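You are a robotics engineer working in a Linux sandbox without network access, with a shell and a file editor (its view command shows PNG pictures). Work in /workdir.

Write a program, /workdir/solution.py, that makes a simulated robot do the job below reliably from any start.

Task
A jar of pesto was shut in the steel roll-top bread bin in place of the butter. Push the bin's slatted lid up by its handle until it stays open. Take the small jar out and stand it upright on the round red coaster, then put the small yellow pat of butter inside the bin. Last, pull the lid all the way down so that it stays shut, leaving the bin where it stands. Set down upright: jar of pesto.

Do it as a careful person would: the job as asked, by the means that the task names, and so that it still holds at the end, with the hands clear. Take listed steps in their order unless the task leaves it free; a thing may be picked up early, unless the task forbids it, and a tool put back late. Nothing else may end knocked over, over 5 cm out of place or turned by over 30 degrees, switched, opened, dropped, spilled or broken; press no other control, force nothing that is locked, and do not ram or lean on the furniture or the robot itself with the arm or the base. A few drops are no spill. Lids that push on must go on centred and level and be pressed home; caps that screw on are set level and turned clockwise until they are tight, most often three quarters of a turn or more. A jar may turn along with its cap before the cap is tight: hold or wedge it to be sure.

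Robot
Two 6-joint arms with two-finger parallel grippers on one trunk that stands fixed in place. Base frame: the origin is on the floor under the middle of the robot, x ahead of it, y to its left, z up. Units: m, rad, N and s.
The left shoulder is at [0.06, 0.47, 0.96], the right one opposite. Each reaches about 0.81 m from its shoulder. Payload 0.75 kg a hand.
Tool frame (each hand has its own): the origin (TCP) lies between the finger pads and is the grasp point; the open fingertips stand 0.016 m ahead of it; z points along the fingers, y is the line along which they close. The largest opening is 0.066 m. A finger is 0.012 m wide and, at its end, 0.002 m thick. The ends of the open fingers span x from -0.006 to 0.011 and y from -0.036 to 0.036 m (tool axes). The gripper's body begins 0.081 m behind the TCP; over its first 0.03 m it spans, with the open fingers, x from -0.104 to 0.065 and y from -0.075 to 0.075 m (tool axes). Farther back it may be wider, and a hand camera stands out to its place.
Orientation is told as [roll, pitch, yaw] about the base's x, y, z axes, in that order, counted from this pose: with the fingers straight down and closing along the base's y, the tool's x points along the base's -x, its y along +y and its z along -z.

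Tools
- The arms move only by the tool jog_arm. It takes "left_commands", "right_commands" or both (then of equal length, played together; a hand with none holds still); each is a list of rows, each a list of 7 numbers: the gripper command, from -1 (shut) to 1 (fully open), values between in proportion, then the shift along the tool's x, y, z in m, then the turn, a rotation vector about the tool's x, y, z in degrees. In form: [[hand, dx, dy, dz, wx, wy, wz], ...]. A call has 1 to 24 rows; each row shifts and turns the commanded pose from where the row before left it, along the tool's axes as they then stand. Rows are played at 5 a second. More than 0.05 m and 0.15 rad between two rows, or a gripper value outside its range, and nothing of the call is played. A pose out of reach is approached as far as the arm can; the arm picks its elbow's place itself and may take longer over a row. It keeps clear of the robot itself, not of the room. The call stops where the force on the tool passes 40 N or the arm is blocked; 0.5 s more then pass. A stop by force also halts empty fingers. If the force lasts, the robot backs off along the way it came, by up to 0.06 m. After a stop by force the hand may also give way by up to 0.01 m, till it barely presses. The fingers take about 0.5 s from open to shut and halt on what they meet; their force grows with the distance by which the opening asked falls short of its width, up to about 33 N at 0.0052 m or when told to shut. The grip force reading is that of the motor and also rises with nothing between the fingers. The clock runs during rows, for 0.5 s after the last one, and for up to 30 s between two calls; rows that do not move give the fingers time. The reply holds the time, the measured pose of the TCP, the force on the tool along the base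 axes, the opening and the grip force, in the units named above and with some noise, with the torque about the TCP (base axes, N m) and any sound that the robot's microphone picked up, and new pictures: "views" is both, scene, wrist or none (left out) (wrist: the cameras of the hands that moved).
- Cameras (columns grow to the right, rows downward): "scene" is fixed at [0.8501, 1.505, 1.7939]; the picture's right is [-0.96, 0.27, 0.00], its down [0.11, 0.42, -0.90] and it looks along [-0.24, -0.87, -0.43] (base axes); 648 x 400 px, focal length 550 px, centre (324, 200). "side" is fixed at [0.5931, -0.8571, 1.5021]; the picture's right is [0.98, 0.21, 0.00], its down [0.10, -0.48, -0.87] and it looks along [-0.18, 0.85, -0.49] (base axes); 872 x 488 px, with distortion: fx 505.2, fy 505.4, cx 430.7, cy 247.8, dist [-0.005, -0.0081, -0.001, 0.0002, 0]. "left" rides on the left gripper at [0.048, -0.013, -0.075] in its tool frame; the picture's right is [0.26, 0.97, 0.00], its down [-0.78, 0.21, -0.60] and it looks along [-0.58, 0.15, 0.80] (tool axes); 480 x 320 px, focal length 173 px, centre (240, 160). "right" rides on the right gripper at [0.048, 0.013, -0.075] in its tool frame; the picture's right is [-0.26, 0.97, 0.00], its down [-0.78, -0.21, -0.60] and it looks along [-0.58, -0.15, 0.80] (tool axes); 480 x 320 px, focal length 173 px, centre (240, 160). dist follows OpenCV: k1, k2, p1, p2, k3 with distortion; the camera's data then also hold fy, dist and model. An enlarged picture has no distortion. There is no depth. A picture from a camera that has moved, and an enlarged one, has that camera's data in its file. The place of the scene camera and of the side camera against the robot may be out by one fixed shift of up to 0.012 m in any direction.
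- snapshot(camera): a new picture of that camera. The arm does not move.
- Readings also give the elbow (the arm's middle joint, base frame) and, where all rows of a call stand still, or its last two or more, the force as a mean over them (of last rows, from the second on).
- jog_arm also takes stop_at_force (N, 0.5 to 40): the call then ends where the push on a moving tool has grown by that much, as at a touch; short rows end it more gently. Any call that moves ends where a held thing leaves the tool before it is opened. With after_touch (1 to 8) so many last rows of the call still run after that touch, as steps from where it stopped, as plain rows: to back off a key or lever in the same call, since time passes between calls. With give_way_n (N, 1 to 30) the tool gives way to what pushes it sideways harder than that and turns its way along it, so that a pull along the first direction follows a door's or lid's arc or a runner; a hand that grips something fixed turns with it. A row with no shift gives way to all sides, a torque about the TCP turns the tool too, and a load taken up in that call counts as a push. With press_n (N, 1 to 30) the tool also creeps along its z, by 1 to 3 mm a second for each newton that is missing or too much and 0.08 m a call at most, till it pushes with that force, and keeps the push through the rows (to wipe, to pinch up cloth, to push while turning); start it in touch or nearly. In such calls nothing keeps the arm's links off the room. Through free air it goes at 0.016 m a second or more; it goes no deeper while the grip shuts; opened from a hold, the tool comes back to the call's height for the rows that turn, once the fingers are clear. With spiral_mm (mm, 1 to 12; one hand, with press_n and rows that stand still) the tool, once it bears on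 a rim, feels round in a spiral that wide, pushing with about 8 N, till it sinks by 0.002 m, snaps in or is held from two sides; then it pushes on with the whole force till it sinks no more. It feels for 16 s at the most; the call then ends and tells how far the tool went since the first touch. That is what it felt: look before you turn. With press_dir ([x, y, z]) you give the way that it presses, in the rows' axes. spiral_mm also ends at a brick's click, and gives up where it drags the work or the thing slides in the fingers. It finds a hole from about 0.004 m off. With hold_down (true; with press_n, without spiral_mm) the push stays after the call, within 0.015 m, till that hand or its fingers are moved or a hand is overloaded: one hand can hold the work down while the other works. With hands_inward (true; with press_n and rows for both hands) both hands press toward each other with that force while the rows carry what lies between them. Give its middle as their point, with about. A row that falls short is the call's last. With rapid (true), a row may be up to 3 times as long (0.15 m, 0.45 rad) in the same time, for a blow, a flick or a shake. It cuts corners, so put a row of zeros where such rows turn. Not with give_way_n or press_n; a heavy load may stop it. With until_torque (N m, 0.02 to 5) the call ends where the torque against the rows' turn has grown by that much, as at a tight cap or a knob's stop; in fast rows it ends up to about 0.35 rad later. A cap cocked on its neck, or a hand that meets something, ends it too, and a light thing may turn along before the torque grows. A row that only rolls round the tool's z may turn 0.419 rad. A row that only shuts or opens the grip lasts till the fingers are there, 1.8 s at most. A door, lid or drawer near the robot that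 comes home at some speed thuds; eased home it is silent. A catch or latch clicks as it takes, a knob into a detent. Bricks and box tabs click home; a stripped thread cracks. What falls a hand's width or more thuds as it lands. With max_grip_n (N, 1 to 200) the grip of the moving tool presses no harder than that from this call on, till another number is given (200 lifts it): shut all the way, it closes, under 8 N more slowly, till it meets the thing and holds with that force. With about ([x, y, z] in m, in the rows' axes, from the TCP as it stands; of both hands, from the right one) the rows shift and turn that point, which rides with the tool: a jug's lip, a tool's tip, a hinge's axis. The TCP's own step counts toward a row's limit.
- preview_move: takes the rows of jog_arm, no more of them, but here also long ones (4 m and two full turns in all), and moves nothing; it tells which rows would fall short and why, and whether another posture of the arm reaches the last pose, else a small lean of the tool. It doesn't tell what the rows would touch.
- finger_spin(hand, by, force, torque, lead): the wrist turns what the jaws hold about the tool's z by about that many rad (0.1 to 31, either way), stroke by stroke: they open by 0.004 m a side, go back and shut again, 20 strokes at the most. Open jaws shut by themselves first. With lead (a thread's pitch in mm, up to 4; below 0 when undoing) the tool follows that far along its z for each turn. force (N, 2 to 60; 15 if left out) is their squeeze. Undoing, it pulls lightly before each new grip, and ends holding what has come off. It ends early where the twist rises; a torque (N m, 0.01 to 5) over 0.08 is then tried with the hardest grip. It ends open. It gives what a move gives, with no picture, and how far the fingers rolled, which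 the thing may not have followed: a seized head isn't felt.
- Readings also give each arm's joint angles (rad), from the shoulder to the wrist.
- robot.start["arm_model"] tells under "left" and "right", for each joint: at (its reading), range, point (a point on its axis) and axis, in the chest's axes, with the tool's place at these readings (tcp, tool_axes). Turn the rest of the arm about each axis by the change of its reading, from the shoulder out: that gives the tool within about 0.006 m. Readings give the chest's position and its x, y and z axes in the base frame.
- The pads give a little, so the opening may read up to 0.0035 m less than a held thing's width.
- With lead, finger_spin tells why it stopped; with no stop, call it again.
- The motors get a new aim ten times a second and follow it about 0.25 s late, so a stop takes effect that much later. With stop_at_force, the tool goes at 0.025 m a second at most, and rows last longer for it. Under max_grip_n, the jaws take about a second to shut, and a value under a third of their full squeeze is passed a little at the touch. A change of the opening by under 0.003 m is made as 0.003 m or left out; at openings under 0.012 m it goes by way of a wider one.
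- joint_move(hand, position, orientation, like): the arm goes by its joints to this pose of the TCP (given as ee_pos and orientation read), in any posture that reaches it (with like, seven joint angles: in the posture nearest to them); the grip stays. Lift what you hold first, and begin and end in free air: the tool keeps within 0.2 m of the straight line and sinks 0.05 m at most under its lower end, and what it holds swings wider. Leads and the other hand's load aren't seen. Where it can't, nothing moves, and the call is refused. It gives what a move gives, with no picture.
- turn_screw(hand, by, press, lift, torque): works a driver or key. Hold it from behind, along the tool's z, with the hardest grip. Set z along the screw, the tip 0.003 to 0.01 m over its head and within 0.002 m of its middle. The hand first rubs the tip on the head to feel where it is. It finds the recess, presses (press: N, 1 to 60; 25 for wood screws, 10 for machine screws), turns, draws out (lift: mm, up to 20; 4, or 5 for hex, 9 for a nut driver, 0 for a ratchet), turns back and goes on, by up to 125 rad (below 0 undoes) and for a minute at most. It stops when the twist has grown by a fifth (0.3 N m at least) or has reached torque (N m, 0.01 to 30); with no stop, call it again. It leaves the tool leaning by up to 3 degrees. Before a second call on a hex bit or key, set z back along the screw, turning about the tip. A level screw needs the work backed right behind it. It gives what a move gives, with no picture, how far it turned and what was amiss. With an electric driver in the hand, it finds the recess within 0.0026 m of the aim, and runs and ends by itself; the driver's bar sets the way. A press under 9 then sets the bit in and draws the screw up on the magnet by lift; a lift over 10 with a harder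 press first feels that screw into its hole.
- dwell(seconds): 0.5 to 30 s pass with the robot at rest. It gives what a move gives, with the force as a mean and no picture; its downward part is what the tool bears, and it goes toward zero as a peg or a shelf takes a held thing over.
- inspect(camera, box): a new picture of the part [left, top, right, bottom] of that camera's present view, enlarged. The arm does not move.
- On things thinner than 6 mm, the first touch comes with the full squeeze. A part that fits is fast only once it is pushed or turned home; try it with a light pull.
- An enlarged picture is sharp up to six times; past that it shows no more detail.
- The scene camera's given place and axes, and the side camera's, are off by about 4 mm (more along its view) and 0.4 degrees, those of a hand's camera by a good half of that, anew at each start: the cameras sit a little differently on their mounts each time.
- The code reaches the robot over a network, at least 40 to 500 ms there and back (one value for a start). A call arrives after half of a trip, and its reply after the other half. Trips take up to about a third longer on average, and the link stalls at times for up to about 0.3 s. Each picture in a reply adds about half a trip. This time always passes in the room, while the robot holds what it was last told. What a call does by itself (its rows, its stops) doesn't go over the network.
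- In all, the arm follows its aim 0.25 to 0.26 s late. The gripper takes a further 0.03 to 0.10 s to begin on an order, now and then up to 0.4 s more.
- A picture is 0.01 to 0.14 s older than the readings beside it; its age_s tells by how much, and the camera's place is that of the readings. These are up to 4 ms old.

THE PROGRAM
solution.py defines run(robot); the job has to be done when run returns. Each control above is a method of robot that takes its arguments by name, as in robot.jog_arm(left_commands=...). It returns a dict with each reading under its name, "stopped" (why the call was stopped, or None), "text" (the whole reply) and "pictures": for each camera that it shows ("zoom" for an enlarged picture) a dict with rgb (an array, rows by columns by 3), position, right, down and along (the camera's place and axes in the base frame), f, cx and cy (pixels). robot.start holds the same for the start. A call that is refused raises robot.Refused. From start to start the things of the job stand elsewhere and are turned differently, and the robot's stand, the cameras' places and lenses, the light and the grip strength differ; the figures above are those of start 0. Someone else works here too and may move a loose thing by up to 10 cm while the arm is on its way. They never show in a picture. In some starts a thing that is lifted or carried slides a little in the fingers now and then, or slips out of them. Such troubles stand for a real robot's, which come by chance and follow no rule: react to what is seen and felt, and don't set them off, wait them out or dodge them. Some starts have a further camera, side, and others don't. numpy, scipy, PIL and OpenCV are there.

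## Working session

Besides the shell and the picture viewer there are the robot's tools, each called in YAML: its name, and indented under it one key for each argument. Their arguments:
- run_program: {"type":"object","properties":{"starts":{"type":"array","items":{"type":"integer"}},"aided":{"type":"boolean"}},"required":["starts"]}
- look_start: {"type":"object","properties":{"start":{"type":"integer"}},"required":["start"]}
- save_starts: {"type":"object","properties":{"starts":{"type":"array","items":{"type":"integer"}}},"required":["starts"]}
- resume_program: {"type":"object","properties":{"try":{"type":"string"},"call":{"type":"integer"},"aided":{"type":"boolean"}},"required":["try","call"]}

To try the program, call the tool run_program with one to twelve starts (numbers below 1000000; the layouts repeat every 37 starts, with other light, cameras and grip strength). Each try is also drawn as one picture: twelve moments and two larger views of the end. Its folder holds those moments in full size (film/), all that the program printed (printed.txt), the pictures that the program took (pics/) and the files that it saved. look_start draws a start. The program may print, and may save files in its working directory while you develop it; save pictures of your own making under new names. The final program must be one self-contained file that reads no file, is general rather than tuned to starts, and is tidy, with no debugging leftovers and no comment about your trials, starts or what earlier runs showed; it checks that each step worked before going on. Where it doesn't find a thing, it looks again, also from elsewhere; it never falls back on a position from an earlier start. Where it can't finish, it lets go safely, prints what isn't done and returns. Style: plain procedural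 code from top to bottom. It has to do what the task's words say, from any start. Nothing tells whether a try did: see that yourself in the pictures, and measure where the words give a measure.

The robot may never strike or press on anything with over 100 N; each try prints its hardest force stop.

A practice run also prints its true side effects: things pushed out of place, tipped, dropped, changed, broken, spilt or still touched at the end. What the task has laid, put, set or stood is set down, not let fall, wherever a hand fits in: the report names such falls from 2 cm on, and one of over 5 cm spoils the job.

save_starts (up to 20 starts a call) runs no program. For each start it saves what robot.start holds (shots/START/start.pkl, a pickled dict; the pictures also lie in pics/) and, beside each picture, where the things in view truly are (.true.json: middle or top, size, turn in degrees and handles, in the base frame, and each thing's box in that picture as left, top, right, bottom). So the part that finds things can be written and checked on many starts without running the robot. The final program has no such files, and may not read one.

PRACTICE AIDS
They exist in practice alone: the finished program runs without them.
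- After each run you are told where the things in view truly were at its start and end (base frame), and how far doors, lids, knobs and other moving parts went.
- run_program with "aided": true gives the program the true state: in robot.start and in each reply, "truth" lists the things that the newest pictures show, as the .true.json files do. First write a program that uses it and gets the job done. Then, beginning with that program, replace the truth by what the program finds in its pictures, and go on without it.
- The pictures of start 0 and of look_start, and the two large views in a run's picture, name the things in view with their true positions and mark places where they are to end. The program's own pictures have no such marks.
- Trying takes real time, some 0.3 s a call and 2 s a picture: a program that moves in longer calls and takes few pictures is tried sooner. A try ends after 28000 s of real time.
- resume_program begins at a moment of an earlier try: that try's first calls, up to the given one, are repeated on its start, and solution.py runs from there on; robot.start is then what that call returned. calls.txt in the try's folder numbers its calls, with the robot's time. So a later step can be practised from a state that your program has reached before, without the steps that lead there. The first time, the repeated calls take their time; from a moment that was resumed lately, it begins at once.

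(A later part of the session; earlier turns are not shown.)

```bash
cd /workdir; ls; cat build.sh; wc -l src/*.py; cat src/a_base.py src/b_move.py
```

```text
base19.txt
build.sh
c1.pkl
c1.py
c10.py
c11.py
c12.py
c13.py
c14.py
c15.py
c16.py
c17.py
c18.py
c19.py
c2.py
c20.py
c21.py
c22.py
c23.py
c24.py
c25.py
c26.py
c27.py
c28.py
c3.pkl
c3.py
c4.py
c5.py
c6.py
c7.pkl
c7.py
c8.py
c9.py
calls.py
ends.pkl
fake.py
fit.py
geo.pkl
geo.py
jc.py
kin.py
lib.py
looks.pkl
mont.py
new19.txt
old
p1.txt
p2.txt
pics
plan_butter.txt
plan_coaster.txt
plan_jar.txt
plan_none.txt
runs
shots
solution.py
src
start0
t1.py
t2.py
t3.py
t4.py
t5.py
t6.py
t7.py
t8.py
truth.py
v
vis.py
cd /workdir; cat src/[a-d]_*.py ${1:-src/x_run.py} src/z_dev.py > solution.py
  136 src/a_base.py
  159 src/b_move.py
  285 src/c_see.py
  152 src/c_things.py
  136 src/c_zplan.py
   85 src/d_lid.py
  209 src/d_move.py
   31 src/x_run.py
   52 src/x_test.py
   79 src/z_dev.py
 1324 total
"""Open the bread bin, stand its jar on the coaster, put the butter in, shut the lid."""
import cv2
import numpy as np
from scipy.ndimage import gaussian_filter1d, map_coordinates
from scipy.optimize import least_squares, minimize
from scipy.spatial.transform import Rotation

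# The bin's own frame: origin on the counter under the hinge's middle, x to the back, y along the hinge.
COUNTER = 0.91
HINGE = np.array([0.0, 0.0, 0.134])
BAR = np.array([-0.144, 0.0, 0.032])
SEAMS = np.array([[-123.5, -120.2, -114, -103.7, -89.2, -70.5, -52.3, -30, -6], [0] * 9,
                  [10, 33.4, 56.8, 77.6, 96.2, 111.5, 122.8, 131, 133.5]]).T / 1000
BIN_FLOOR = 0.006
LID_OPEN = np.radians(103)
JAR_RADIUS, JAR_HEIGHT, CAP_RADIUS, CAP_HEIGHT = 0.025, 0.07, 0.022, 0.0165
COASTER_RADIUS, COASTER_HEIGHT, COASTER_RED = 0.045, 0.005, 0.039
BUTTER = np.array([0.03, 0.024, 0.014])

# How each is held: the grip's height on it and place on the pads, the fingers' pitch and how much that may change
# on the way, their opening before, during and after, their force, and the radius of the thing's footprint.
HOLD = {"jar": dict(height=0.042, pad=0.002, pitch=38, tilt=0, wide=0.066, width=0.048, loose=0.066, force=40, radius=0.025),
        "butter": dict(height=0.015, pad=0.008, pitch=52, tilt=22, wide=0.056, width=0.026, loose=0.042, force=4, radius=0.016)}
APPROACH, LIFT, HOVER = 0.06, 0.011, 0.016
WORST = 15

SHOULDER = {"left": np.array([0.06, 0.47, 0.96]), "right": np.array([0.06, -0.47, 0.96])}
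SIDE = {"left": -1, "right": 1}
UPPER_ARM, FOREARM, HAND, ELBOW_KINK = 0.3058, 0.3, 0.1997, 0.1958
JOINT_RANGE = np.array([[-3.0, -1.75, 0.15, -2.95, 0.0, -2.95], [3.0, 1.2, 3.05, 2.95, 2.19, 2.95]])
TOOL_DOWN = np.diag([-1.0, 1.0, -1.0])
TOOL_AHEAD = np.array([[0.0, 0.0, 1.0], [0.0, 1.0, 0.0], [-1.0, 0.0, 0.0]])
WIDEST = 0.066
UP = np.array([0.0, 0.0, 1.0])

# What the pictures of the bin have taught so far, and its covariance: the bin's x, y and heading,
# the lid's angle, then for each arm the errors of its six joint readings and of its camera's place.
KNOWN = np.zeros(22)
DOUBT = np.zeros((22, 22))
LID = 3
JOINTS = {"left": slice(4, 10), "right": slice(13, 19)}
LENS = {"left": slice(10, 13), "right": slice(19, 22)}

ARM = {"left": {}, "right": {}}
THINGS = {}


# ---------------------------------------------------------------- geometry

def rot(vector):
    return Rotation.from_rotvec(vector).as_matrix()


def rotvec(matrix):
    return Rotation.from_matrix(matrix).as_rotvec()


def norm(vector):
    return float(np.linalg.norm(vector))


def columns(*values):
    return np.stack(np.broadcast_arrays(*values), axis=-1)


def tool_axes(heading, pitch, roll=0.0):
    """Fingers pointing along `heading`, `pitch` below level and closing level if not rolled (degrees)."""
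    return Rotation.from_euler("ZYZ", columns(heading, pitch + 90, roll), degrees=True).as_matrix()


def heading_to(hand, point):
    way = point - SHOULDER[hand]
    return np.degrees(np.arctan2(way[..., 1], way[..., 0]))


def bin_pose():
    return np.r_[KNOWN[:2], COUNTER], rot(KNOWN[2] * UP)


def from_bin(points):
    origin, axes = bin_pose()
    return np.asarray(points) @ axes.T + origin


def to_bin(points):
    origin, axes = bin_pose()
    return (np.asarray(points) - origin) @ axes


def with_lid(points, angle):
    """Where points of the shut lid are once it is turned up by `angle`."""
    return (np.asarray(points) - HINGE) @ rot([0, angle, 0]).T + HINGE


def forward(hand, q):
    side = SIDE[hand]
    waist = rot([0, 0, side * q[0]])
    elbow = SHOULDER[hand] + waist @ rot([0, q[1] + ELBOW_KINK, 0]) @ (UPPER_ARM * UP)
    forearm = waist @ rot([0, q[1] + q[2] - np.pi / 2, 0])
    axes = forearm @ rot([side * q[3], 0, 0]) @ rot([0, q[4], 0]) @ rot([side * q[5], 0, 0]) @ TOOL_AHEAD
    return elbow + FOREARM * forearm[:, 0] + HAND * axes[:, 2], axes


def inverse(hand, points, axes):
    """Joint angles for tool poses; the elbow comes out straight where a pose is out of reach."""
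    side = SIDE[hand]
    x, y, z = (points - HAND * axes[..., 2] - SHOULDER[hand]).T
    bend = np.arccos(np.clip((x * x + y * y + z * z - UPPER_ARM ** 2 - FOREARM ** 2) / (2 * UPPER_ARM * FOREARM), -1, 1))
    waist, elbow = np.arctan2(y, x), bend + ELBOW_KINK
    shoulder = (np.arctan2(np.hypot(x, y), z) - ELBOW_KINK
                - np.arctan2(FOREARM * np.sin(bend), UPPER_ARM + FOREARM * np.cos(bend)))
    forearm = Rotation.from_euler("ZY", columns(waist, shoulder + elbow - np.pi / 2))
    m = forearm.inv().as_matrix() @ axes @ TOOL_AHEAD.T
    return columns(side * waist, shoulder, elbow, side * np.arctan2(m[..., 1, 0], -m[..., 2, 0]),
                   np.arccos(np.clip(m[..., 0, 0], -1, 1)), side * np.arctan2(m[..., 0, 1], m[..., 0, 2]))


def between(first, last, shares):
    """Poses at these shares of the straight way from one pose to another."""
    turns = rot(np.outer(shares, rotvec(last[1] @ first[1].T)))
    return first[0] + np.outer(shares, last[0] - first[0]), turns @ first[1]


def search(score, spread, stages, count, brood=1500):
    """Maximise score(guesses, stage) round zero by keeping and varying the best of many guesses."""
    random = np.random.default_rng(0)
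    guesses = random.uniform(-1, 1, (count, len(spread))) * spread
    for k, stage in enumerate(stages):
        scores = score(guesses, stage)
        best = guesses[np.argsort(-scores)[:max(5, int(brood / 7.5 * 0.6 ** k))]]
        a, b, c = best[random.integers(len(best), size=(3, brood))]
        noise = random.normal(size=a.shape) * spread * 0.12 * 0.65 ** k
        guesses = np.vstack([best, a + 0.3 * (b - c) * random.random((brood, 1)) + noise * random.random((brood, 1))])
    return best[0], float(scores.max())


# ---------------------------------------------------------------- moving the arms

def note(reply):
    """Keep the newest readings of both arms."""
    for hand, arm in ARM.items():
        if hand + "_ee_pos" in reply:
            axes = Rotation.from_euler("xyz", reply[hand + "_orientation"]).as_matrix() @ TOOL_DOWN
            arm.update(read=(np.array(reply[hand + "_ee_pos"]), axes), opening=reply[hand + "_opening"],
                       joints=reply[hand + "_joint angles"])
    return reply


def begin(robot):
    note(robot.start)
    for arm in ARM.values():
        arm.update(aim=arm["read"], home=arm["read"], grip=1.0, load=np.zeros((0, 3)), way=np.zeros(6), bias=np.zeros(6))
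    THINGS.clear()
    KNOWN[:] = 0
    DOUBT[:] = np.diag(np.r_[np.zeros(4), np.tile([0.016, 0.012, 0.014, 0.04, 0.03, 0.04, 0.002, 0.002, 0.002], 2)] ** 2)


def true_joints(hand):
    return inverse(hand, *ARM[hand]["read"]) + KNOWN[JOINTS[hand]]


def true_pose(hand):
    return forward(hand, true_joints(hand))


def aim_for(hand, q):
    """The pose that the soft joints have to be told to get to q against sag and friction, going the way they go now."""
    lever = UPPER_ARM * np.sin(q[1] + ELBOW_KINK) + FOREARM / 2 * np.sin(q[1] + q[2]) + 0.025
    friction = np.array([0.002, 0.0095 + 0.027 * lever, 0.004, 0.001, 0.002, 0.001])
    sag = np.array([0, 0.085 * lever - 0.0065, 0, 0, 0, 0])
    return forward(hand, q - KNOWN[JOINTS[hand]] + ARM[hand]["way"] * friction - sag + ARM[hand]["bias"])


def rest(robot, hand):
    """After a stop, tell the arm to stay just where it is, so that its commanded pose is known again."""
    arm = ARM[hand]
    arm["way"][:] = 0
    point, axes = arm["aim"] = aim_for(hand, true_joints(hand))
    angles = Rotation.from_matrix(axes @ TOOL_DOWN).as_euler("xyz")
    try:
        note(robot.joint_move(hand=hand, position=point.tolist(), orientation=angles.tolist(), like=arm["joints"]))
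    except robot.Refused:
        trace("stopped", "rest refused")
        arm["aim"] = arm["read"]


def play(robot, hand, aims, **options):
    """Send commanded poses as rows. True if the arm was stopped or fell short."""
    arm = ARM[hand]
    rows = []
    for point, axes in aims:
        last_point, last_axes = arm["aim"]
        shift, turn = point - last_point, rotvec(last_axes.T @ axes)
        parts = int(max(norm(shift) / 0.048, norm(turn) / 0.145)) + 1
        for k in range(parts):
            step = (last_axes @ rot(turn * k / parts)).T @ shift / parts
            rows.append([float(v) for v in (arm["grip"], *step, *np.degrees(turn / parts))])
        arm["aim"] = point, axes
    for part in np.array_split(rows, -(-len(rows) // 24)):
        try:
            reply = note(robot.jog_arm(**{hand + "_commands": part.tolist()}, **options))
        except robot.Refused:
            reply = {"stopped": "refused"}
        if reply["stopped"] or "out of reach" in reply["text"]:
            trace("stopped", hand, reply["stopped"] or "short")
            rest(robot, hand)
            return True
    return False


def counter_edge():
    return min(from_bin([[-0.135, -0.186, 0], [-0.135, 0.186, 0]])[:, 0])


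def peril(hand, points, axes):
    """From 0 to 1 for each of these tool poses, how badly the load would fare if it fell from there."""
    load = points[:, None] + ARM[hand]["load"] @ axes.transpose(0, 2, 1)
    high, outside = load[..., 2].min(axis=1) - COUNTER - 0.028, counter_edge() + 0.032 - load[..., 0].mean(axis=1)
    return np.clip(np.maximum(high / 0.025, outside / 0.015), 0, 1)


def has_slipped(hand):
    return len(ARM[hand]["load"]) > 0 and ARM[hand]["opening"] < ARM[hand]["held"] - 0.003


def pauses(hand, path):
    """After how many steps of a loaded arm's path to feel for the grip: every few centimetres, where a fall is harmless."""
    points, axes = (np.array(part) for part in zip(*(forward(hand, q) for q in path)))
    safe, counts, last = peril(hand, points, axes) < 0.5, [], true_pose(hand)[0]
    for k in range(len(path) - 1):
        if safe[k] and (norm(points[k + 1] - last) > 0.04 or not safe[k + 1]):
            counts.append(k + 1)
            last = points[k]
    return counts


def travel(robot, hand, poses, speed=0.12, free=True):
    """Go along straight lines through true poses. True if the arm was stopped or its load slipped."""
    arm = ARM[hand]
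    pose, q = true_pose(hand), true_joints(hand)
    start, turned_at, path = q, q.copy(), []
    for goal in poses:
        qs = np.unwrap(np.vstack([q, inverse(hand, *between(pose, goal, np.linspace(0, 1, 25)))]), axis=0)[1:]
        stretch = np.clip((qs[1:, 2:3] - 0.3) / 0.8, 0.3, 1.0)
        joint_time = (np.abs(np.diff(qs, axis=0)) / stretch / [0.5, 0.35, 0.5, 0.8, 0.7, 0.9]).max(axis=1)
        clock = np.r_[0, np.cumsum(np.maximum(joint_time, norm(goal[0] - pose[0]) / 24 / speed) + 1e-6)]
        for t in np.linspace(0, clock[-1], int(clock[-1] / 0.2) + 2)[1:]:
            path.append(np.array([np.interp(t, clock, column) for column in qs.T]))
        pose, q = goal, qs[-1]
    if (path < np.minimum(JOINT_RANGE[0], start - 0.02)).any() or (path > np.maximum(JOINT_RANGE[1], start + 0.02)).any():
        trace("stopped", hand, "range")
        return True
    aims = []
    for q in path:
        moved = np.abs(q - turned_at) > 0.002
        arm["way"][moved] = np.sign(q - turned_at)[moved]
        turned_at[moved] = q[moved]
        aims.append(aim_for(hand, q))
    aims.append(aims[-1])
    counts = pauses(hand, path) if free and len(arm["load"]) else []
    for first, last in zip([0] + counts, counts + [len(aims)]):
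        if play(robot, hand, aims[first:last]) or free and has_slipped(hand):
            return True
    if free:
        now = true_joints(hand)
        error = (q - now + np.pi) % (2 * np.pi) - np.pi
        learnt = (np.abs(now - start) > 0.003) | (error * arm["way"] > 0.002)
        arm["bias"] = np.clip(arm["bias"] + 0.7 * error * learnt, -0.02, 0.02)
    return False


def move(robot, hand, poses, speed=0.12, within=0.012):
    """Travel through free air and close in on the last pose. True if the tool got there."""
    for attempt in range(4):
        stopped = travel(robot, hand, poses, speed)
        here = true_pose(hand)[0]
        trace("move", hand, attempt, np.round((here - poses[-1][0]) * 1000, 1))
        if has_slipped(hand):
            return False
        if not stopped and norm(here - poses[-1][0]) < within:
            return True
        nearest = int(np.argmin([norm(point - here) for point, _ in poses])) if stopped else len(poses) - 1
        poses, speed = poses[nearest:], speed / 2 if stopped else speed
    return not stopped and norm(here - poses[-1][0]) < within + 0.006


def set_fingers(robot, hand, width, force=200):
    """Open or shut the fingers with the arm at rest. Returns the opening that is read then."""
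    arm = ARM[hand]
    if arm["grip"] != 2 * width / WIDEST - 1:
        arm["grip"] = 2 * width / WIDEST - 1
        play(robot, hand, [arm["aim"]] * (3 if force == 200 else 7), max_grip_n=force)
    return arm["opening"]
```

```bash
cd /workdir; cat src/c_see.py src/c_things.py
```

```text
# ---------------------------------------------------------------- pictures

def straightened(picture):
    if picture.get("dist") is None:
        return picture
    lens = np.array([[picture["f"], 0, picture["cx"]], [0, picture.get("fy", picture["f"]), picture["cy"]], [0, 0, 1]])
    plain = lens.copy()
    plain[1, 1] = picture["f"]
    return dict(picture, rgb=cv2.undistort(picture["rgb"], lens, np.array(picture["dist"], float), None, plain), dist=None)


def camera_axes(picture):
    return np.array([picture["right"], picture["down"], picture["along"]]).T


def project(picture, points):
    seen = (np.asarray(points) - picture["position"]) @ camera_axes(picture)
    return seen[..., :2] / np.maximum(seen[..., 2:], 1e-3) * picture["f"] + [picture["cx"], picture["cy"]]


def fixed_picture(robot, camera):
    return straightened(robot.snapshot(camera=camera)["pictures"][camera])


def hand_picture(robot, hand):
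    """A picture from a hand's camera, with the camera's place corrected like the tool's."""
    picture = dict(note(robot.snapshot(camera=hand))["pictures"][hand])
    (read_point, read_axes), (point, axes) = ARM[hand]["read"], true_pose(hand)
    picture["position"] = point + axes @ (read_axes.T @ (picture["position"] - read_point) + KNOWN[LENS[hand]])
    for axis in ("right", "down", "along"):
        picture[axis] = axes @ read_axes.T @ picture[axis]
    picture["hidden"] = finger_mask(picture, hand)
    return picture


def finger_lines(opening, side):
    """Three edges of one finger's outline, in tool axes: along its pad, along its back and across its end."""
    lines = np.array([[[-2.1, 0.4, 12], [-18.8, 4.8, -35]], [[8.5, 4.4, 12], [16.2, 20.2, -25]], [[-2, 0.3, 13.9], [4, 0, 15.6]]])
    return (lines / 1000 + [0, opening / 2, 0]) * [1, side, 1]


def finger_mask(picture, hand):
    point, axes = true_pose(hand)
    mask = np.zeros(picture["rgb"].shape[:2], np.uint8)
    for side in (-1, 1):
        ends = project(picture, finger_lines(ARM[hand]["opening"], side) @ axes.T + point)
        corners = np.vstack([*ends, ends[:2, 0] + 8 * (ends[:2, 1] - ends[:2, 0])])
        cv2.fillConvexPoly(mask, cv2.convexHull(corners.astype(np.int32)), 1)
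    return cv2.dilate(mask, np.ones((7, 7), np.uint8)) > 0


def edge_fields(rgb, widths, hidden=None):
    """For each width, 16 maps (one per direction) that are high within that many pixels of such an edge."""
    grey = cv2.GaussianBlur(np.sqrt(rgb.astype(np.float32).mean(axis=2) + 8), (0, 0), 0.8)
    gx, gy = 100 * cv2.Sobel(grey, cv2.CV_32F, 1, 0), 100 * cv2.Sobel(grey, cv2.CV_32F, 0, 1)
    low = max(35.0, 1.3 * np.percentile(np.hypot(gx, gy), 35))
    edges = cv2.Canny(gx.astype(np.int16), gy.astype(np.int16), low, 2 * low, L2gradient=True) > 0
    if hidden is not None:
        edges &= ~hidden
    across = np.arctan2(cv2.GaussianBlur(2 * gx * gy, (0, 0), 1.5), cv2.GaussianBlur(gx * gx - gy * gy, (0, 0), 1.5)) / 2
    distances = []
    for k in range(16):
        along = np.abs((across - k * np.pi / 16) % np.pi - np.pi / 2) < 0.19
        distances.append(np.minimum(cv2.distanceTransform((~(edges & along)).astype(np.uint8), cv2.DIST_L2, 3), 100))
    fields = {}
    for width in set(widths):
        size = int(8 * width + 15) | 1
        near = np.exp(-0.5 * (np.array(distances) / width) ** 2)
        field = np.array([one - 0.8 * cv2.blur(one, (size, size)) for one in near], np.float32)
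        if hidden is not None:
            field[:, hidden] = 0.1
        field[:, [0, -1], :] = field[:, :, [0, -1]] = 0.05
        fields[width] = field
    return [fields[width] for width in widths]


def edge_points(lines, spacing):
    """Points and directions along lines given as (from, to, weight)."""
    points, ways = [], []
    for first, last, weight in lines:
        first, last = np.asarray(first), np.asarray(last)
        count = max(1, round(norm(last - first) * weight / spacing))
        points.append(first + np.outer((np.arange(count) + 0.5) / count, last - first))
        ways.append(np.tile(last - first, (count, 1)))
    return np.vstack(points).T.astype(np.float32), np.vstack(ways).T.astype(np.float32)


def edge_match(picture, field, model, turns, origins):
    """How well a model's edges lie on the picture's, for each of many poses."""
    camera = camera_axes(picture)
    turns = (camera.T @ turns).astype(np.float32)
    origins = ((origins - picture["position"]) @ camera).astype(np.float32)
    scores = []
    for i in range(0, len(turns), 1000):
        seen, way = turns[i:i + 1000] @ model[0] + origins[i:i + 1000, :, None], turns[i:i + 1000] @ model[1]
        depth = np.maximum(seen[:, 2], 1e-3)
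        x, y = seen[:, 0] / depth, seen[:, 1] / depth
        direction = np.round(np.arctan2(way[:, 1] - y * way[:, 2], way[:, 0] - x * way[:, 2]) * (16 / np.pi))
        column = np.clip(x * picture["f"] + picture["cx"], 0, field.shape[2] - 1).astype(int)
        row = np.clip(y * picture["f"] + picture["cy"], 0, field.shape[1] - 1).astype(int)
        scores.append(field[direction.astype(int) % 16, row, column].mean(axis=1))
    return np.concatenate(scores)


def edge_offsets(picture, spots, across, reach):
    """How far from each spot the nearest strong edge or thin line lies, looking `across`; NaN where none does."""
    steps, sideways = np.arange(-reach - 2, reach + 2.1, 0.5), np.arange(-3, 4)
    grid = (spots[:, None, None] - 0.5 + across[:, None, None] * steps[:, None, None]
            + (across[:, ::-1] * [1, -1])[:, None, None] * sideways[:, None])
    tone = np.where(picture["hidden"], np.nan, np.sqrt(picture["rgb"].mean(axis=2) + 8))
    profile = map_coordinates(tone, [grid[..., 1], grid[..., 0]], order=1, cval=np.nan).mean(axis=2)
    energy = gaussian_filter1d(np.nan_to_num(profile[:, 2:] - profile[:, :-2]) ** 2, 2.2, axis=1)
    peak = np.argmax((energy * np.exp(-0.5 * (steps[1:-1] / reach) ** 2))[:, 1:-1], axis=1)
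    before, top, after = (energy[np.arange(len(peak)), peak + k] for k in range(3))
    offsets = steps[peak + 2] + 0.25 * np.clip((before - after) / np.minimum(before - 2 * top + after, -1e-9), -2, 2)
    return np.where(np.isfinite(profile).all(axis=1) & (top > 0.01) & (np.abs(offsets) < reach), offsets, np.nan)


def settle(picture, pixels, guess, reaches, weight):
    """Refine a guess, given in standard deviations, till the edge points that pixels() gives lie on edges."""
    unit = np.eye(len(guess))
    for reach in reaches:
        spots = pixels(guess, 0.0)
        across = (pixels(guess, 0.01) - spots)[:, ::-1] * [1, -1]
        across /= np.linalg.norm(across, axis=1, keepdims=True) + 1e-9
        offsets = edge_offsets(picture, spots, across, reach)
        slopes = np.array([((pixels(guess + 0.01 * change, 0.0) - spots) * across).sum(axis=1) for change in unit]) / 0.01
        weighted = slopes * np.nan_to_num(weight / (1 + (4 * offsets / reach) ** 2))
        left_over = np.linalg.inv(unit + weighted @ slopes.T)
        guess = guess + left_over @ (weighted @ np.nan_to_num(offsets) - guess)
    trace_fit(picture, pixels(guess, 0.0), offsets)
    return guess, left_over, int((np.abs(offsets) < 1).sum())


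def sight_on_fingers(robot, hand):
    """Find how the hand's camera sits on its mount from where it sees the open fingers."""
    picture = hand_picture(robot, hand)
    picture.update(rgb=np.minimum(picture["rgb"], 70), hidden=False)
    point, axes = true_pose(hand)
    points, ways = edge_points([(*line, 1) for side in (-1, 1) for line in finger_lines(ARM[hand]["opening"], side)], 0.003)

    def pixels(guess, along):
        return project(picture, ((points + along * ways).T - 0.002 * guess) @ axes.T + point)

    guess, _, matched = settle(picture, pixels, np.zeros(3), (20, 16, 12, 9, 6, 4, 3, 3), 1.0)
    trace("fingers", hand, np.round(guess * 2, 1), matched, points.shape[1])
    if matched > 0.6 * points.shape[1]:
        KNOWN[LENS[hand]] += 0.002 * guess
        DOUBT[LENS[hand], LENS[hand]] = np.eye(3) * 0.0007 ** 2


# ---------------------------------------------------------------- seeing the bin

def lid_lines(eye, angle):
    """The edges of the lid and its handle that show from `eye`, in the bin's frame."""
    eye = with_lid(eye, -angle)
    half = np.array([0, 0.186, 0])
    outward = np.cross(np.diff(SEAMS, axis=0), [0, 1, 0])
    sight = (eye - SEAMS[:8]) * [1, 0, 1]
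    facing = (sight * outward).sum(axis=1) / np.linalg.norm(sight, axis=1) / np.linalg.norm(outward, axis=1)
    shows = facing > 0.15 if angle < 0.5 else facing < -0.15
    seams = SEAMS if angle < 0.5 else SEAMS * 0.98
    lines = [(seams[i] - half, seams[i] + half, 1) for i in range(9) if shows[min(i, 7)] and shows[max(i - 1, 0)]]
    lines += [(seams[i] + s * half, seams[i + 1] + s * half, 3) for i in range(8) for s in (-1, 1)
              if shows[i] or eye[1] * s > 0.25]
    if facing[0] > -0.1:
        for first, last in (([0, -0.038, 0], [0, 0.038, 0]), ([0.008, -0.05, 0], [0.02, -0.05, 0]),
                            ([0.008, 0.05, 0], [0.02, 0.05, 0])):
            first, last = BAR + first, BAR + last
            flank = np.cross(last - first, eye - first)
            lines += [(first + s * flank / norm(flank), last + s * flank / norm(flank), 2) for s in (-0.0045, 0.0045)]
    return [(with_lid(first, angle), with_lid(last, angle), weight) for first, last, weight in lines]


def body_lines(eye, angle):
    """The edges of the bin's body that show from `eye`, in the bin's frame."""
    lines = [([-0.116, -0.18, 0], [-0.116, 0.18, 0], 0.5)]
    if angle >= 0.5:
        lines += [([x, -0.18, z], [x, 0.18, z], 1) for x, z in ((-0.116, 0.0065), (0.014, 0.123))]
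        for y in (-0.181, 0.181):
            rim = [[-0.115 * np.cos(arc), y, 0.0105 + 0.114 * np.sin(arc)] for arc in np.linspace(0, 1.4, 9)]
            lines += [(first, last, 2) for first, last in zip(rim, rim[1:])]
    elif eye[2] > 0.127 + 0.3 * abs(eye[0]):
        lines += [([x, -0.18, 0.125], [x, 0.18, 0.125], 1) for x in (0.014, 0.112)]
        lines += [([0.01, y, 0.125], [0.112, y, 0.125], 2) for y in (-0.185, 0.185)]
    for y in (-0.185, 0.185):
        if eye[1] * np.sign(y) > 0.3:
            lines += [([0.112, y, 0], [0.112, y, 0.125], 1), ([-0.116, y, 0], [0.112, y, 0], 1)]
    return lines


def bin_in_fixed_picture(picture):
    """The shut bin's origin and heading as one fixed camera sees it, and how well that fits."""
    ahead = np.array([0.58, 0.0, COUNTER])
    eye = picture["position"] - ahead
    model = edge_points(lid_lines(eye, 0.0) + body_lines(eye, 0.0), 0.025)
    widths = np.maximum(np.array([5, 5, 4, 3, 3, 2, 2, 2]) / 1000 * picture["f"] / norm(eye), 1.0)

    def score(guesses, field):
        return edge_match(picture, field, model, rot(guesses * UP), ahead + guesses * [1, 1, 0])

    best, fit = search(score, np.array([0.18, 0.45, 0.45]), edge_fields(picture["rgb"], widths), 60000)
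    return best + ahead * [1, 1, 0], fit


def find_bin(robot):
    """Find the shut bin with the fixed cameras, trusting each most across its line of sight."""
    pictures = [fixed_picture(robot, camera) for camera in ("scene", "side") if camera in robot.start["pictures"]]
    found = [(*bin_in_fixed_picture(picture), picture["position"]) for picture in pictures]
    best = max(found, key=lambda one: one[1])[0]
    found = [(pose, eye) for pose, fit, eye in found if fit > 0.22 and norm((pose - best)[:2]) < 0.06]
    if not found:
        return False
    trust = []
    for pose, eye in found:
        sight = np.r_[pose[:2], COUNTER] - eye
        across = np.eye(3) - np.outer(sight, sight) / (sight @ sight)
        across[2, :] = across[:, 2] = 0
        trust.append(across / 0.012 ** 2 + np.diag([0, 0, 1 / 0.025 ** 2]))
    DOUBT[:4, :] = DOUBT[:, :4] = 0
    DOUBT[:3, :3] = np.linalg.inv(sum(trust))
    KNOWN[:4] = *DOUBT[:3, :3] @ sum(t @ pose for t, (pose, _) in zip(trust, found)), 0.0
    trace("bin", np.round(KNOWN[:3], 3), len(found))
    return True


def doubt_bin(shift, lid):
    """Allow for the bin having slid, and its lid having turned, by about so much."""
    DOUBT[:4, :4] += np.diag([shift, shift, 4 * shift, lid]) ** 2


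def view_effect(hand, eye):
    """How a change of KNOWN shifts and turns the hand's camera against the bin, and turns the lid."""
    effect = np.zeros((7, len(KNOWN)))
    q = true_joints(hand)
    point, axes = forward(hand, q)
    for k, change in enumerate(1e-5 * np.eye(6)):
        moved_point, moved_axes = forward(hand, q + change)
        turn = rotvec(moved_axes @ axes.T)
        effect[:6, JOINTS[hand].start + k] = np.r_[moved_point - point + np.cross(turn, eye - point), turn] / 1e-5
    effect[:3, LENS[hand]] = axes
    effect[:2, :2] = -np.eye(2)
    effect[:6, 2] = -np.r_[np.cross(UP, eye - bin_pose()[0]), UP]
    effect[6, LID] = 1
    return effect


def sight_on_bin(robot, hand):
    """Improve KNOWN from a picture of the bin by this hand's camera. False if the bin doesn't show in it."""
    picture = hand_picture(robot, hand)
    eye, (origin, axes) = picture["position"], bin_pose()
    effect = view_effect(hand, eye)
    doubt = effect @ DOUBT @ effect.T + np.diag([0.0007] * 3 + [0.005] * 3 + [0.002]) ** 2
    scale = np.linalg.cholesky(doubt)
    models = [edge_points(lines(to_bin(eye), KNOWN[LID]), 0.015) for lines in (body_lines, lid_lines)]
    counts = [points.shape[1] for points, _ in models]

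    def poses(guesses):
        errors = guesses @ scale.T
        back = rot(-errors[:, 3:6])
        turns, origins = back @ axes, eye + np.einsum("nij,nj->ni", back, origin - eye - errors[:, :3])
        lids = turns @ rot(np.outer(errors[:, 6], [0, 1, 0]))
        return (turns, origins), (lids, origins + (turns - lids) @ HINGE)

    def score(guesses, field):
        fits = [edge_match(picture, field, model, *pose) for model, pose in zip(models, poses(guesses))]
        return np.average(fits, axis=0, weights=counts) - 0.002 * (guesses ** 2).sum(axis=1)

    def pixels(guess, along):
        return np.vstack([project(picture, (points + along * ways).T @ turns[0].T + origins[0])
                          for (points, ways), (turns, origins) in zip(models, poses(guess[None]))])

    fields = edge_fields(picture["rgb"], [4, 3, 3, 2.5, 2, 2, 1.5, 1.5], picture["hidden"])
    guess, fit = search(score, np.full(7, 2.7), fields, 40000)
    guess, left_over, matched = settle(picture, pixels, guess, (4, 4, 3, 3, 2.5, 2.5), 0.4)
    trace("sight", hand, "fit %.2f matched %d of %d, %.1f sigma" % (fit, matched, sum(counts), norm(guess)))
    if fit < 0.2 or matched < 40 or norm(guess) > 6:
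        return False
    gain = DOUBT @ effect.T @ np.linalg.inv(scale).T
    KNOWN[:] += gain @ guess
    DOUBT[:] -= gain @ (np.eye(7) - left_over) @ gain.T
    trace_known(hand)
    return True


# ---------------------------------------------------------------- seeing the jar, the coaster and the butter

def circle(radius, height, count=32):
    arc = np.arange(count) * 2 * np.pi / count
    return columns(radius * np.cos(arc), radius * np.sin(arc), height)


def coloured_part(name):
    """Points round the part of a thing that has its colour, counted from the middle of its foot."""
    if name == "jar":
        return np.vstack([circle(CAP_RADIUS, JAR_HEIGHT - CAP_HEIGHT), circle(CAP_RADIUS, JAR_HEIGHT)])
    if name == "coaster":
        return circle(COASTER_RED, COASTER_HEIGHT)
    return np.array([[x, y, z] for x in (-0.5, 0.5) for y in (-0.5, 0.5) for z in (0, 1)]) * BUTTER


def on_ground(place, name):
    """The point under this place at the height of what a thing would stand on there."""
    foot = np.r_[place[:2], COUNTER]
    x, y, _ = to_bin(foot)
    if abs(x) < 0.116 and abs(y) < 0.183:
        return foot + BIN_FLOOR * UP
    if name != "coaster" and "coaster" in THINGS and norm(foot - THINGS["coaster"]["foot"]) < COASTER_RADIUS:
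        return foot + COASTER_HEIGHT * UP
    return foot


def blobs(mask, most):
    _, labels, stats, _ = cv2.connectedComponentsWithStats(mask.astype(np.uint8), connectivity=4)
    return [labels == label for label in np.argsort(-stats[1:, 4])[:most] + 1 if stats[label, 4] >= 20]


def halves(mask):
    """The two parts of a patch that has a waist, as where the jar's cap shows against the coaster."""
    contour = max(cv2.findContours(mask.astype(np.uint8), cv2.RETR_EXTERNAL, cv2.CHAIN_APPROX_NONE)[0], key=len)[:, 0]
    hull = cv2.convexHull(contour)
    depth = np.array([cv2.pointPolygonTest(hull, (float(x), float(y)), True) for x, y in contour])
    bays = (np.cumsum(depth < 0.5) % (depth < 0.5).sum())
    first = np.argmax(depth)
    second = np.argmax(depth * (bays != bays[first]))
    if depth[first] < 2.5 or depth[second] < 1:
        return []
    return blobs(cv2.line(mask.astype(np.uint8), contour[first].tolist(), contour[second].tolist(), 0), 2)


def patches(picture, name):
    """Masks of the patches of the thing's colour, and whether each is whole. Red ones with a cork rim are the coaster's."""
    rgb = cv2.GaussianBlur(picture["rgb"].astype(np.float32), (0, 0), 0.6)
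    lit = rgb[(rgb.min(axis=2) > 60) & (rgb.max(axis=2) < 245)]
    if len(lit):
        rgb /= np.median(lit / lit.mean(axis=1, keepdims=True), axis=0)
    red, green, blue = rgb.transpose(2, 0, 1)
    cork = (green - blue > 0.1 * red + 3) & (red > 1.15 * green) & (red > 45)
    if name == "butter":
        strength, bright = green - blue - 1.5 * np.maximum(np.abs(red - 1.06 * green) - 0.1 * green, 0), green
    else:
        strength, bright = red - green - 1.5 * np.maximum(np.abs(green - blue) - 2, 0), red
    purity = strength / (bright + 15)
    edge, core = {"jar": (0.17, 0.42), "coaster": (0.24, 0.36), "butter": (0.13, 0.22)}[name]
    coloured = (purity > edge) & (strength > 0.45 * cv2.dilate(strength, np.ones((5, 5))))
    coloured = cv2.morphologyEx(coloured.astype(np.uint8), cv2.MORPH_CLOSE, np.ones((3, 3)))
    for blob in blobs(coloured, 25):
        for mask in [blob] + ([] if name == "butter" else halves(blob)):
            rim = (cv2.dilate(mask.astype(np.uint8), np.ones((5, 5))) > 0) & ~blob & ~picture["hidden"]
            corked = cork[rim].sum() > 0.3 * rim.sum()
            if (purity[mask] > core).sum() >= 20 and (name == "butter" or corked == (name == "coaster")):
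                yield mask, mask is blob


def outline_of(picture, mask, margin):
    """Directions in the picture, and how far the patch reaches along each, where nothing cuts it off."""
    rows, cols = np.nonzero(mask)
    ways = circle(1, 0, 36)[:, :2]
    reach = columns(cols + 0.5, rows + 0.5) @ ways.T
    cut = np.ones(mask.shape, bool)
    cut[2:-2, 2:-2] = False
    cut = (cut | picture["hidden"])[rows, cols]
    whole = ~(cut[:, None] & (reach > reach.max(axis=0) - 0.7)).any(axis=0)
    return ways[whole], reach.max(axis=0)[whole] + margin


def fit_outline(picture, outline, name, foot, heading):
    """Shift and turn the thing till its outline is the patch's. Returns its foot, its heading and how well it fits."""
    (ways, reach), part = outline, coloured_part(name)
    middle, distance = part.mean(axis=0), norm(foot - picture["position"])
    slack, lean = 0.7 + 0.0008 * picture["f"] / distance, 0.0 if name == "coaster" else 0.04

    def misfit(guess):
        turn = rot([*lean * guess[4:], 0]) @ rot(guess[3] * UP)
        pixels = project(picture, (part - middle) @ turn.T + middle + foot + guess[:3])
        return np.r_[(pixels @ ways.T).max(axis=0) - reach, guess[4:], np.full(6, guess[2] / (0.002 + 0.012 * distance))]

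    guess = np.array([0, 0, 0, heading, 0, 0])
    for loss, scale in (("soft_l1", slack), ("cauchy", slack / 2)):
        fitted = least_squares(misfit, guess, x_scale=[0.01, 0.01, 0.01, 0.5, 5, 5], loss=loss, f_scale=scale, max_nfev=40)
        guess = fitted.x
    off, raised = fitted.fun[:len(ways)] / slack, fitted.fun[-1]
    sure = (np.exp(-0.5 * off ** 2).sum() - 2 * (off < -2.5).sum()) / 36 - 0.03 * raised ** 2 - 0.003 * norm(guess[4:]) ** 2
    return foot + guess[:3], np.degrees(guess[3]), sure


def spot(picture, name):
    """Where the picture shows the thing standing: its foot, its heading and how sure that is; or None."""
    part, least, found = coloured_part(name), 0.3 if name == "coaster" else 0.45, []
    for mask, whole in patches(picture, name):
        rows, cols = np.nonzero(mask)
        ray = camera_axes(picture) @ [cols.mean() + 0.5 - picture["cx"], rows.mean() + 0.5 - picture["cy"], picture["f"]]
        outline = outline_of(picture, mask, 1.4 if name == "butter" else 0.4)
        if len(outline[0]) < 36 * least:
            continue
        sizes = [np.ptp(part, axis=0).max(), max(np.ptp(rows), np.ptp(cols))]
        place = picture["position"] + ray * min(sizes[0] / sizes[1], 1.0) - part.mean(axis=0)
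        for heading in (0.0, 0.8, 1.6, 2.4) if name == "butter" else (0.0,):
            foot = place
            for _ in range(2):
                foot, turn, sure = fit_outline(picture, outline, name, on_ground(foot, name), heading)
            (x, y, _), distance = to_bin(foot), norm(foot - picture["position"])
            if -0.25 < x < 0.22 and -0.75 < y < 0.3 and distance < 0.5:
                found.append({"foot": on_ground(foot, name), "dz": (foot - on_ground(foot, name))[2], "heading": turn, "sure": sure - 0.08 * (not whole), "range": distance})
    trace_spot(picture, name, found)
    return max((one for one in found if one["sure"] > least), key=lambda one: one["sure"], default=None)


def shape_of(name):
    """Points round a whole thing, counted from the middle of its foot."""
    if name == "jar":
        return np.vstack([circle(JAR_RADIUS, z, 10) for z in np.linspace(0, JAR_HEIGHT, 4)])
    return coloured_part(name)


def hide(picture, points):
    mask = np.zeros(picture["hidden"].shape, np.uint8)
    cv2.fillConvexPoly(mask, cv2.convexHull(project(picture, points).astype(np.int32)), 1)
    picture["hidden"] = picture["hidden"] | (cv2.dilate(mask, np.ones((3, 3))) > 0)


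def look(robot, hand, wanted):
    """The things in this hand's picture. The wanted one is noted, and so is any that is new, closer or clearly moved."""
    picture, seen = hand_picture(robot, hand), {}
    for name in ("jar", "butter", "coaster"):
        new, old = spot(picture, name), THINGS.get(name)
        if new is None:
            continue
        seen[name] = new
        if name == wanted or old is None:
            THINGS[name] = new
        elif new["sure"] > 0.55 and (new["range"] < old["range"] or norm(new["foot"] - old["foot"]) > 0.1 * new["range"]):
            THINGS[name] = new
        if name == "jar":
            hide(picture, shape_of(name) + new["foot"])
    trace_look(hand, picture, seen)
    return seen
```

```bash
cd /workdir; cat src/c_zplan.py src/d_lid.py
```

```text
# ---------------------------------------------------------------- room for the hand

def block(x, y, z, step=0.016):
    grid = [np.linspace(a, b, int(np.ceil((b - a) / step)) + 1) for a, b in (x, y, z)]
    points = np.stack(np.meshgrid(*grid), -1).reshape(-1, 3)
    return points[((points == points.min(axis=0)) | (points == points.max(axis=0))).any(axis=1)]


def hand_points(hand, width):
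    """Points on the fingers, rail, both camera bodies and wrist, in tool axes."""
    fingers = []
    for z in np.linspace(0.016, -0.08, 8):
        broad = np.interp(z, [-0.08, -0.06, -0.045, 0.016], [0.012, 0.02, 0.029, 0.006])
        thick = np.interp(z, [-0.035, 0.016], [0.025, 0.003])
        fingers += [[x, s * (width / 2 + y), z] for x in (-broad, broad) for y in (0, thick) for s in (-1, 1)]
    camera = 0.013 * SIDE[hand]
    return np.vstack([fingers, block((-0.032, 0.032), (-0.075, 0.075), (-0.111, -0.081), 0.03),
                      block((0.04, 0.065), (camera - 0.012, camera + 0.012), (-0.095, -0.07), 0.03),
                      block((-0.104, -0.05), (-0.022, 0.022), (-0.125, -0.075), 0.03),
                      block((-0.035, 0.035), (-0.04, 0.04), (-0.24, -0.12), 0.045)])


def body_of(hand):
    return np.vstack([hand_points(hand, ARM[hand]["opening"]), ARM[hand]["load"]])


def gaps(points, ignored=None):
    """How far each point is from the bin, its lid, the counter and the things that stand about."""
    local = to_bin(points).astype(np.float32)
    x, y, z = local[..., 0], np.abs(local[..., 1]), local[..., 2]
    beside = np.maximum(y - 0.186, 0)
    outside = np.where(x < 0, np.hypot(x, np.maximum(z - 0.01, 0)) - 0.117, np.maximum(z - 0.127, x - 0.112))
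    near = np.hypot(np.maximum(outside, 0), np.maximum(np.abs(y - 0.183) - 0.003, 0))
    roof = np.hypot(np.maximum(np.abs(x - 0.0625) - 0.0495, 0), z - 0.123)
    bar = with_lid(BAR, KNOWN[LID])
    handle = np.hypot(np.hypot(x - bar[0], z - bar[2]), np.maximum(y - 0.05, 0)) - 0.005
    shut = with_lid(local, -KNOWN[LID]).astype(np.float32)
    ahead, up = 0.002 - shut[..., 0], shut[..., 2] - 0.01
    lid = np.hypot(np.hypot(np.maximum(ahead, 0), np.maximum(up, 0)) - 0.123, np.minimum(np.minimum(ahead, up), 0))
    ground = np.where((y < 0.19) & (x > -0.125), BIN_FLOOR, 0)
    counter = np.hypot(np.maximum(counter_edge() - points[..., 0], 0), np.maximum(z - ground + 0.004, 0))
    clutter = np.maximum(0.175 - x, z - 0.35)
    found = [near, np.hypot(np.minimum(roof, lid), beside), handle, counter, clutter]
    for name, (radius, height) in (("jar", (JAR_RADIUS, JAR_HEIGHT)), ("butter", (0.02, BUTTER[2]))):
        if name in THINGS and name != ignored:
            way = points - THINGS[name]["foot"]
            found.append(np.hypot(np.maximum(np.hypot(way[..., 0], way[..., 1]) - radius, 0), np.maximum(way[..., 2] - height, 0)))
    return np.maximum(np.min(found, axis=0), 0)


def trouble(hand, poses, body, ignored=None):
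    """A cost for each pose that soars as the body comes near something or a joint near the end of its range."""
    points, axes = poses
    crowding = 4 * np.exp(-gaps(points[:, None] + body @ axes.transpose(0, 2, 1), ignored) / 0.0035).sum(axis=1)
    q = inverse(hand, points, axes)
    slack = columns(q[:, 2] - 0.72, q[:, 4] - 0.22, 2.1 - q[:, 4], 2.4 - np.abs(q[:, 3]), 2.7 - np.abs(q[:, 5]))
    return crowding + np.exp(-np.maximum(slack, -0.5) / 0.08).sum(axis=1)


def polish(score, guess, unit):
    """Climb from a guess along the slopes of a score that stays below zero."""
    def cost_and_slopes(values):
        costs = np.log(-score((values + 0.01 * np.eye(len(values) + 1, len(values), -1)) * unit, None))
        return costs[0], (costs[1:] - costs[0]) / 0.01

    return unit * minimize(cost_and_slopes, guess / unit, jac=True, method="L-BFGS-B", options={"maxfun": 60}).x


def route(hand, start, goal):
    """Poses for a short way from start to goal that keeps clear of everything, and a load low and over the counter."""
    body, loaded = body_of(hand), len(ARM[hand]["load"]) > 0
    corners = [0, 18, 27, 33, 42, 60] if loaded else [0, 9, 21, 30]
    shares = np.linspace(0, 1, corners[-1] + 1)
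    straight, axes = between(start, goal, shares)
    tents = np.array([np.interp(shares, shares[corners], peak) for peak in np.eye(len(corners))[1:-1]]).T
    spread = np.tile([0.15, 0.15, 0.15, 0.35], tents.shape[1])

    def poses(guesses):
        detours = (tents @ guesses.reshape(len(guesses), -1, 4)).reshape(-1, 4)
        turns = np.tile(axes, (len(guesses), 1, 1)) @ rot(np.outer(detours[:, 3], [0, 1, 0]))
        return np.tile(straight, (len(guesses), 1)) + detours[:, :3], turns

    def score(guesses, stage):
        points, turns = poses(guesses)
        costs = trouble(hand, (points, turns), body) + 0.075
        if loaded:
            costs += 0.55 * peril(hand, points, turns) + 2 * (points[:, 2] - COUNTER)
        costs, points, q = (part.reshape(len(guesses), len(shares), -1) for part in (costs, points, inverse(hand, points, turns)))
        steps = np.linalg.norm(np.diff(points, axis=1), axis=2, keepdims=True) + 0.06 / len(shares)
        swerve = len(shares) / 300 * (np.diff(q, axis=1) ** 2).sum(axis=(1, 2))
        tilt = (0.6 if loaded else 0.05) * (guesses[:, 3::4] ** 2).sum(axis=1)
        return -((costs[:, 1:] + costs[:, :-1]) * steps).sum(axis=(1, 2)) - swerve - tilt

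    if trouble(hand, (straight, axes), body).max() < 0.05 and not (loaded and peril(hand, straight, axes).max() > 0.5):
        return [goal]
    best = search(score, spread, range(10), 400, 100)[0]
    if loaded:
        best = polish(score, best, spread / 10)
    points, turns = poses(best[None])
    trace_route(hand, points, turns, body, best)
    return [(points[k], turns[k]) for k in corners[1:]]


def go(robot, hand, goal, speed=0.15, within=0.012):
    """Take the hand, with what it holds, round everything to a pose in free air. True if it got there."""
    return move(robot, hand, route(hand, true_pose(hand), goal), speed, within)


def easiest(cost_of, spread, fuss):
    """The variation of up to `spread` that costs least, where going to the limit of one costs `fuss`; and its cost."""
    def score(guesses, stage):
        return -cost_of(*guesses.T) - fuss * ((guesses / spread) ** 2 + (guesses / spread) ** 12).sum(axis=1) / 2

    best, fit = search(score, np.array(spread), range(6), 600, 150)
    return best, -fit


def view_of(hand, target, distance, pitch, turn):
    """A pose near the one asked for, from which the hand's camera sees the target between the open fingers."""
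    body = body_of(hand)

    def pose(farther, steeper, turned):
        axes = tool_axes(heading_to(hand, target) + turn + turned, pitch + steeper)
        seen = np.multiply.outer(distance + farther, [-0.25, 0, 0.97]) + [0.048, 0, -0.075]
        return target - np.einsum("...ij,...j->...i", axes, seen), axes

    return pose(*easiest(lambda *change: trouble(hand, pose(*change), body), [0.1, 30, 40], 1.0)[0])


def bring_out(robot, hand):
    """Make room for this hand by sending the other one home."""
    for other, arm in ARM.items():
        if other != hand and norm(arm["read"][0] - arm["home"][0]) > 0.08:
            go(robot, other, arm["home"], within=0.03)


# ---------------------------------------------------------------- the lid

def handle_pose(angle, back=0.0, above=0.0):
    """The left tool's pose for holding the handle's bar with the lid at `angle`, or short of that by `back`."""
    bar = with_lid(BAR, angle)
    way = bar - to_bin(SHOULDER["left"])
    slant = np.radians(max(-32, np.degrees(np.arctan2(way[1], way[0])) + np.interp(angle, [1.0, 1.8], [28, 10])))
    pitch = np.radians(np.interp(angle, [0, LID_OPEN], [15, 37]))
    closing = np.array([np.sin(pitch), 0, np.cos(pitch)])
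    fingers = np.array([np.cos(slant) * np.cos(pitch), np.sin(slant), -np.cos(slant) * np.sin(pitch)])
    axes = np.c_[np.cross(closing, fingers), closing, fingers]
    return from_bin(bar - (back + 0.002) * fingers + above * closing), bin_pose()[1] @ axes


def handle_arc(start, end):
    return [handle_pose(angle) for angle in np.linspace(start, end, int(abs(end - start) / 0.1) + 2)[1:]]


def angle_in_hand():
    """The lid's angle, told from where the left hand holds its handle."""
    x, _, z = to_bin(true_pose("left")[0]) - HINGE
    return np.arctan2(z, -x) - np.arctan2(BAR[2] - HINGE[2], -BAR[0])


def see_bin(robot, hand):
    """Look at the bin, from elsewhere too if need be, and learn how its lid stands. False if no view shows it."""
    bring_out(robot, hand)
    expected = KNOWN[LID]
    for pitch, distance, turn in ((57, 0.26, 25), (45, 0.3, 10), (65, 0.33, 35)):
        KNOWN[LID] = expected
        set_fingers(robot, hand, WIDEST)
        go(robot, hand, view_of(hand, from_bin([-0.09, -0.02 * SIDE[hand], 0.06]), distance, pitch, -turn * SIDE[hand]), within=0.03)
        for KNOWN[LID] in (expected, 0.0 if expected > 0.8 else LID_OPEN):
            if sight_on_bin(robot, hand):
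                return True
        doubt_bin(0.01, 0.1)
    KNOWN[LID] = expected
    return False


def holds_handle():
    return 0.002 < ARM["left"]["opening"] < 0.013


def swing_lid(robot, goal):
    """Take the handle with the left hand, lead it along its arc to `goal` and let go."""
    above = 0.002 * KNOWN[LID] / LID_OPEN
    set_fingers(robot, "left", 0.034 if KNOWN[LID] < 0.8 else 0.026)
    if not go(robot, "left", handle_pose(KNOWN[LID], APPROACH, above), within=0.005):
        return
    if KNOWN[LID] < 0.1:
        sight_on_bin(robot, "left")
    move(robot, "left", [handle_pose(KNOWN[LID], 0.0, above)], 0.05, 0.003)
    set_fingers(robot, "left", 0.0, 5)
    angle = KNOWN[LID]
    for stop, speed in ((goal + 0.2 * np.sign(angle - goal), 0.07), (goal, 0.015)):
        for attempt in range(3):
            if not holds_handle():
                break
            stopped = travel(robot, "left", handle_arc(angle, stop), speed, free=False)
            angle = angle_in_hand() if stopped else stop
            if not stopped:
                break
    if goal == 0 and holds_handle():
        point, axes = handle_pose(0.0)
        travel(robot, "left", [(point - 0.009 * UP, axes)], 0.01, free=False)
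    KNOWN[LID] = np.clip(angle_in_hand(), 0, LID_OPEN + 0.03)
    trace("!lid %.1f" % np.degrees(angle_in_hand()), ARM["left"]["opening"], _lid())
    doubt_bin(0.002, 0.02)
    set_fingers(robot, "left", 0.03 if KNOWN[LID] < 0.8 else 0.02)
    move(robot, "left", [handle_pose(KNOWN[LID], APPROACH, 0.003 * KNOWN[LID] / LID_OPEN)], 0.05)


def set_lid(robot, goal, slack):
    """Swing the lid until a look shows it staying within `slack` of the goal. False if that doesn't come about."""
    for attempt in range(4):
        if not see_bin(robot, "left"):
            return False
        if abs(KNOWN[LID] - goal) < slack:
            return True
        if attempt < 3:
            swing_lid(robot, goal)
    return False
```

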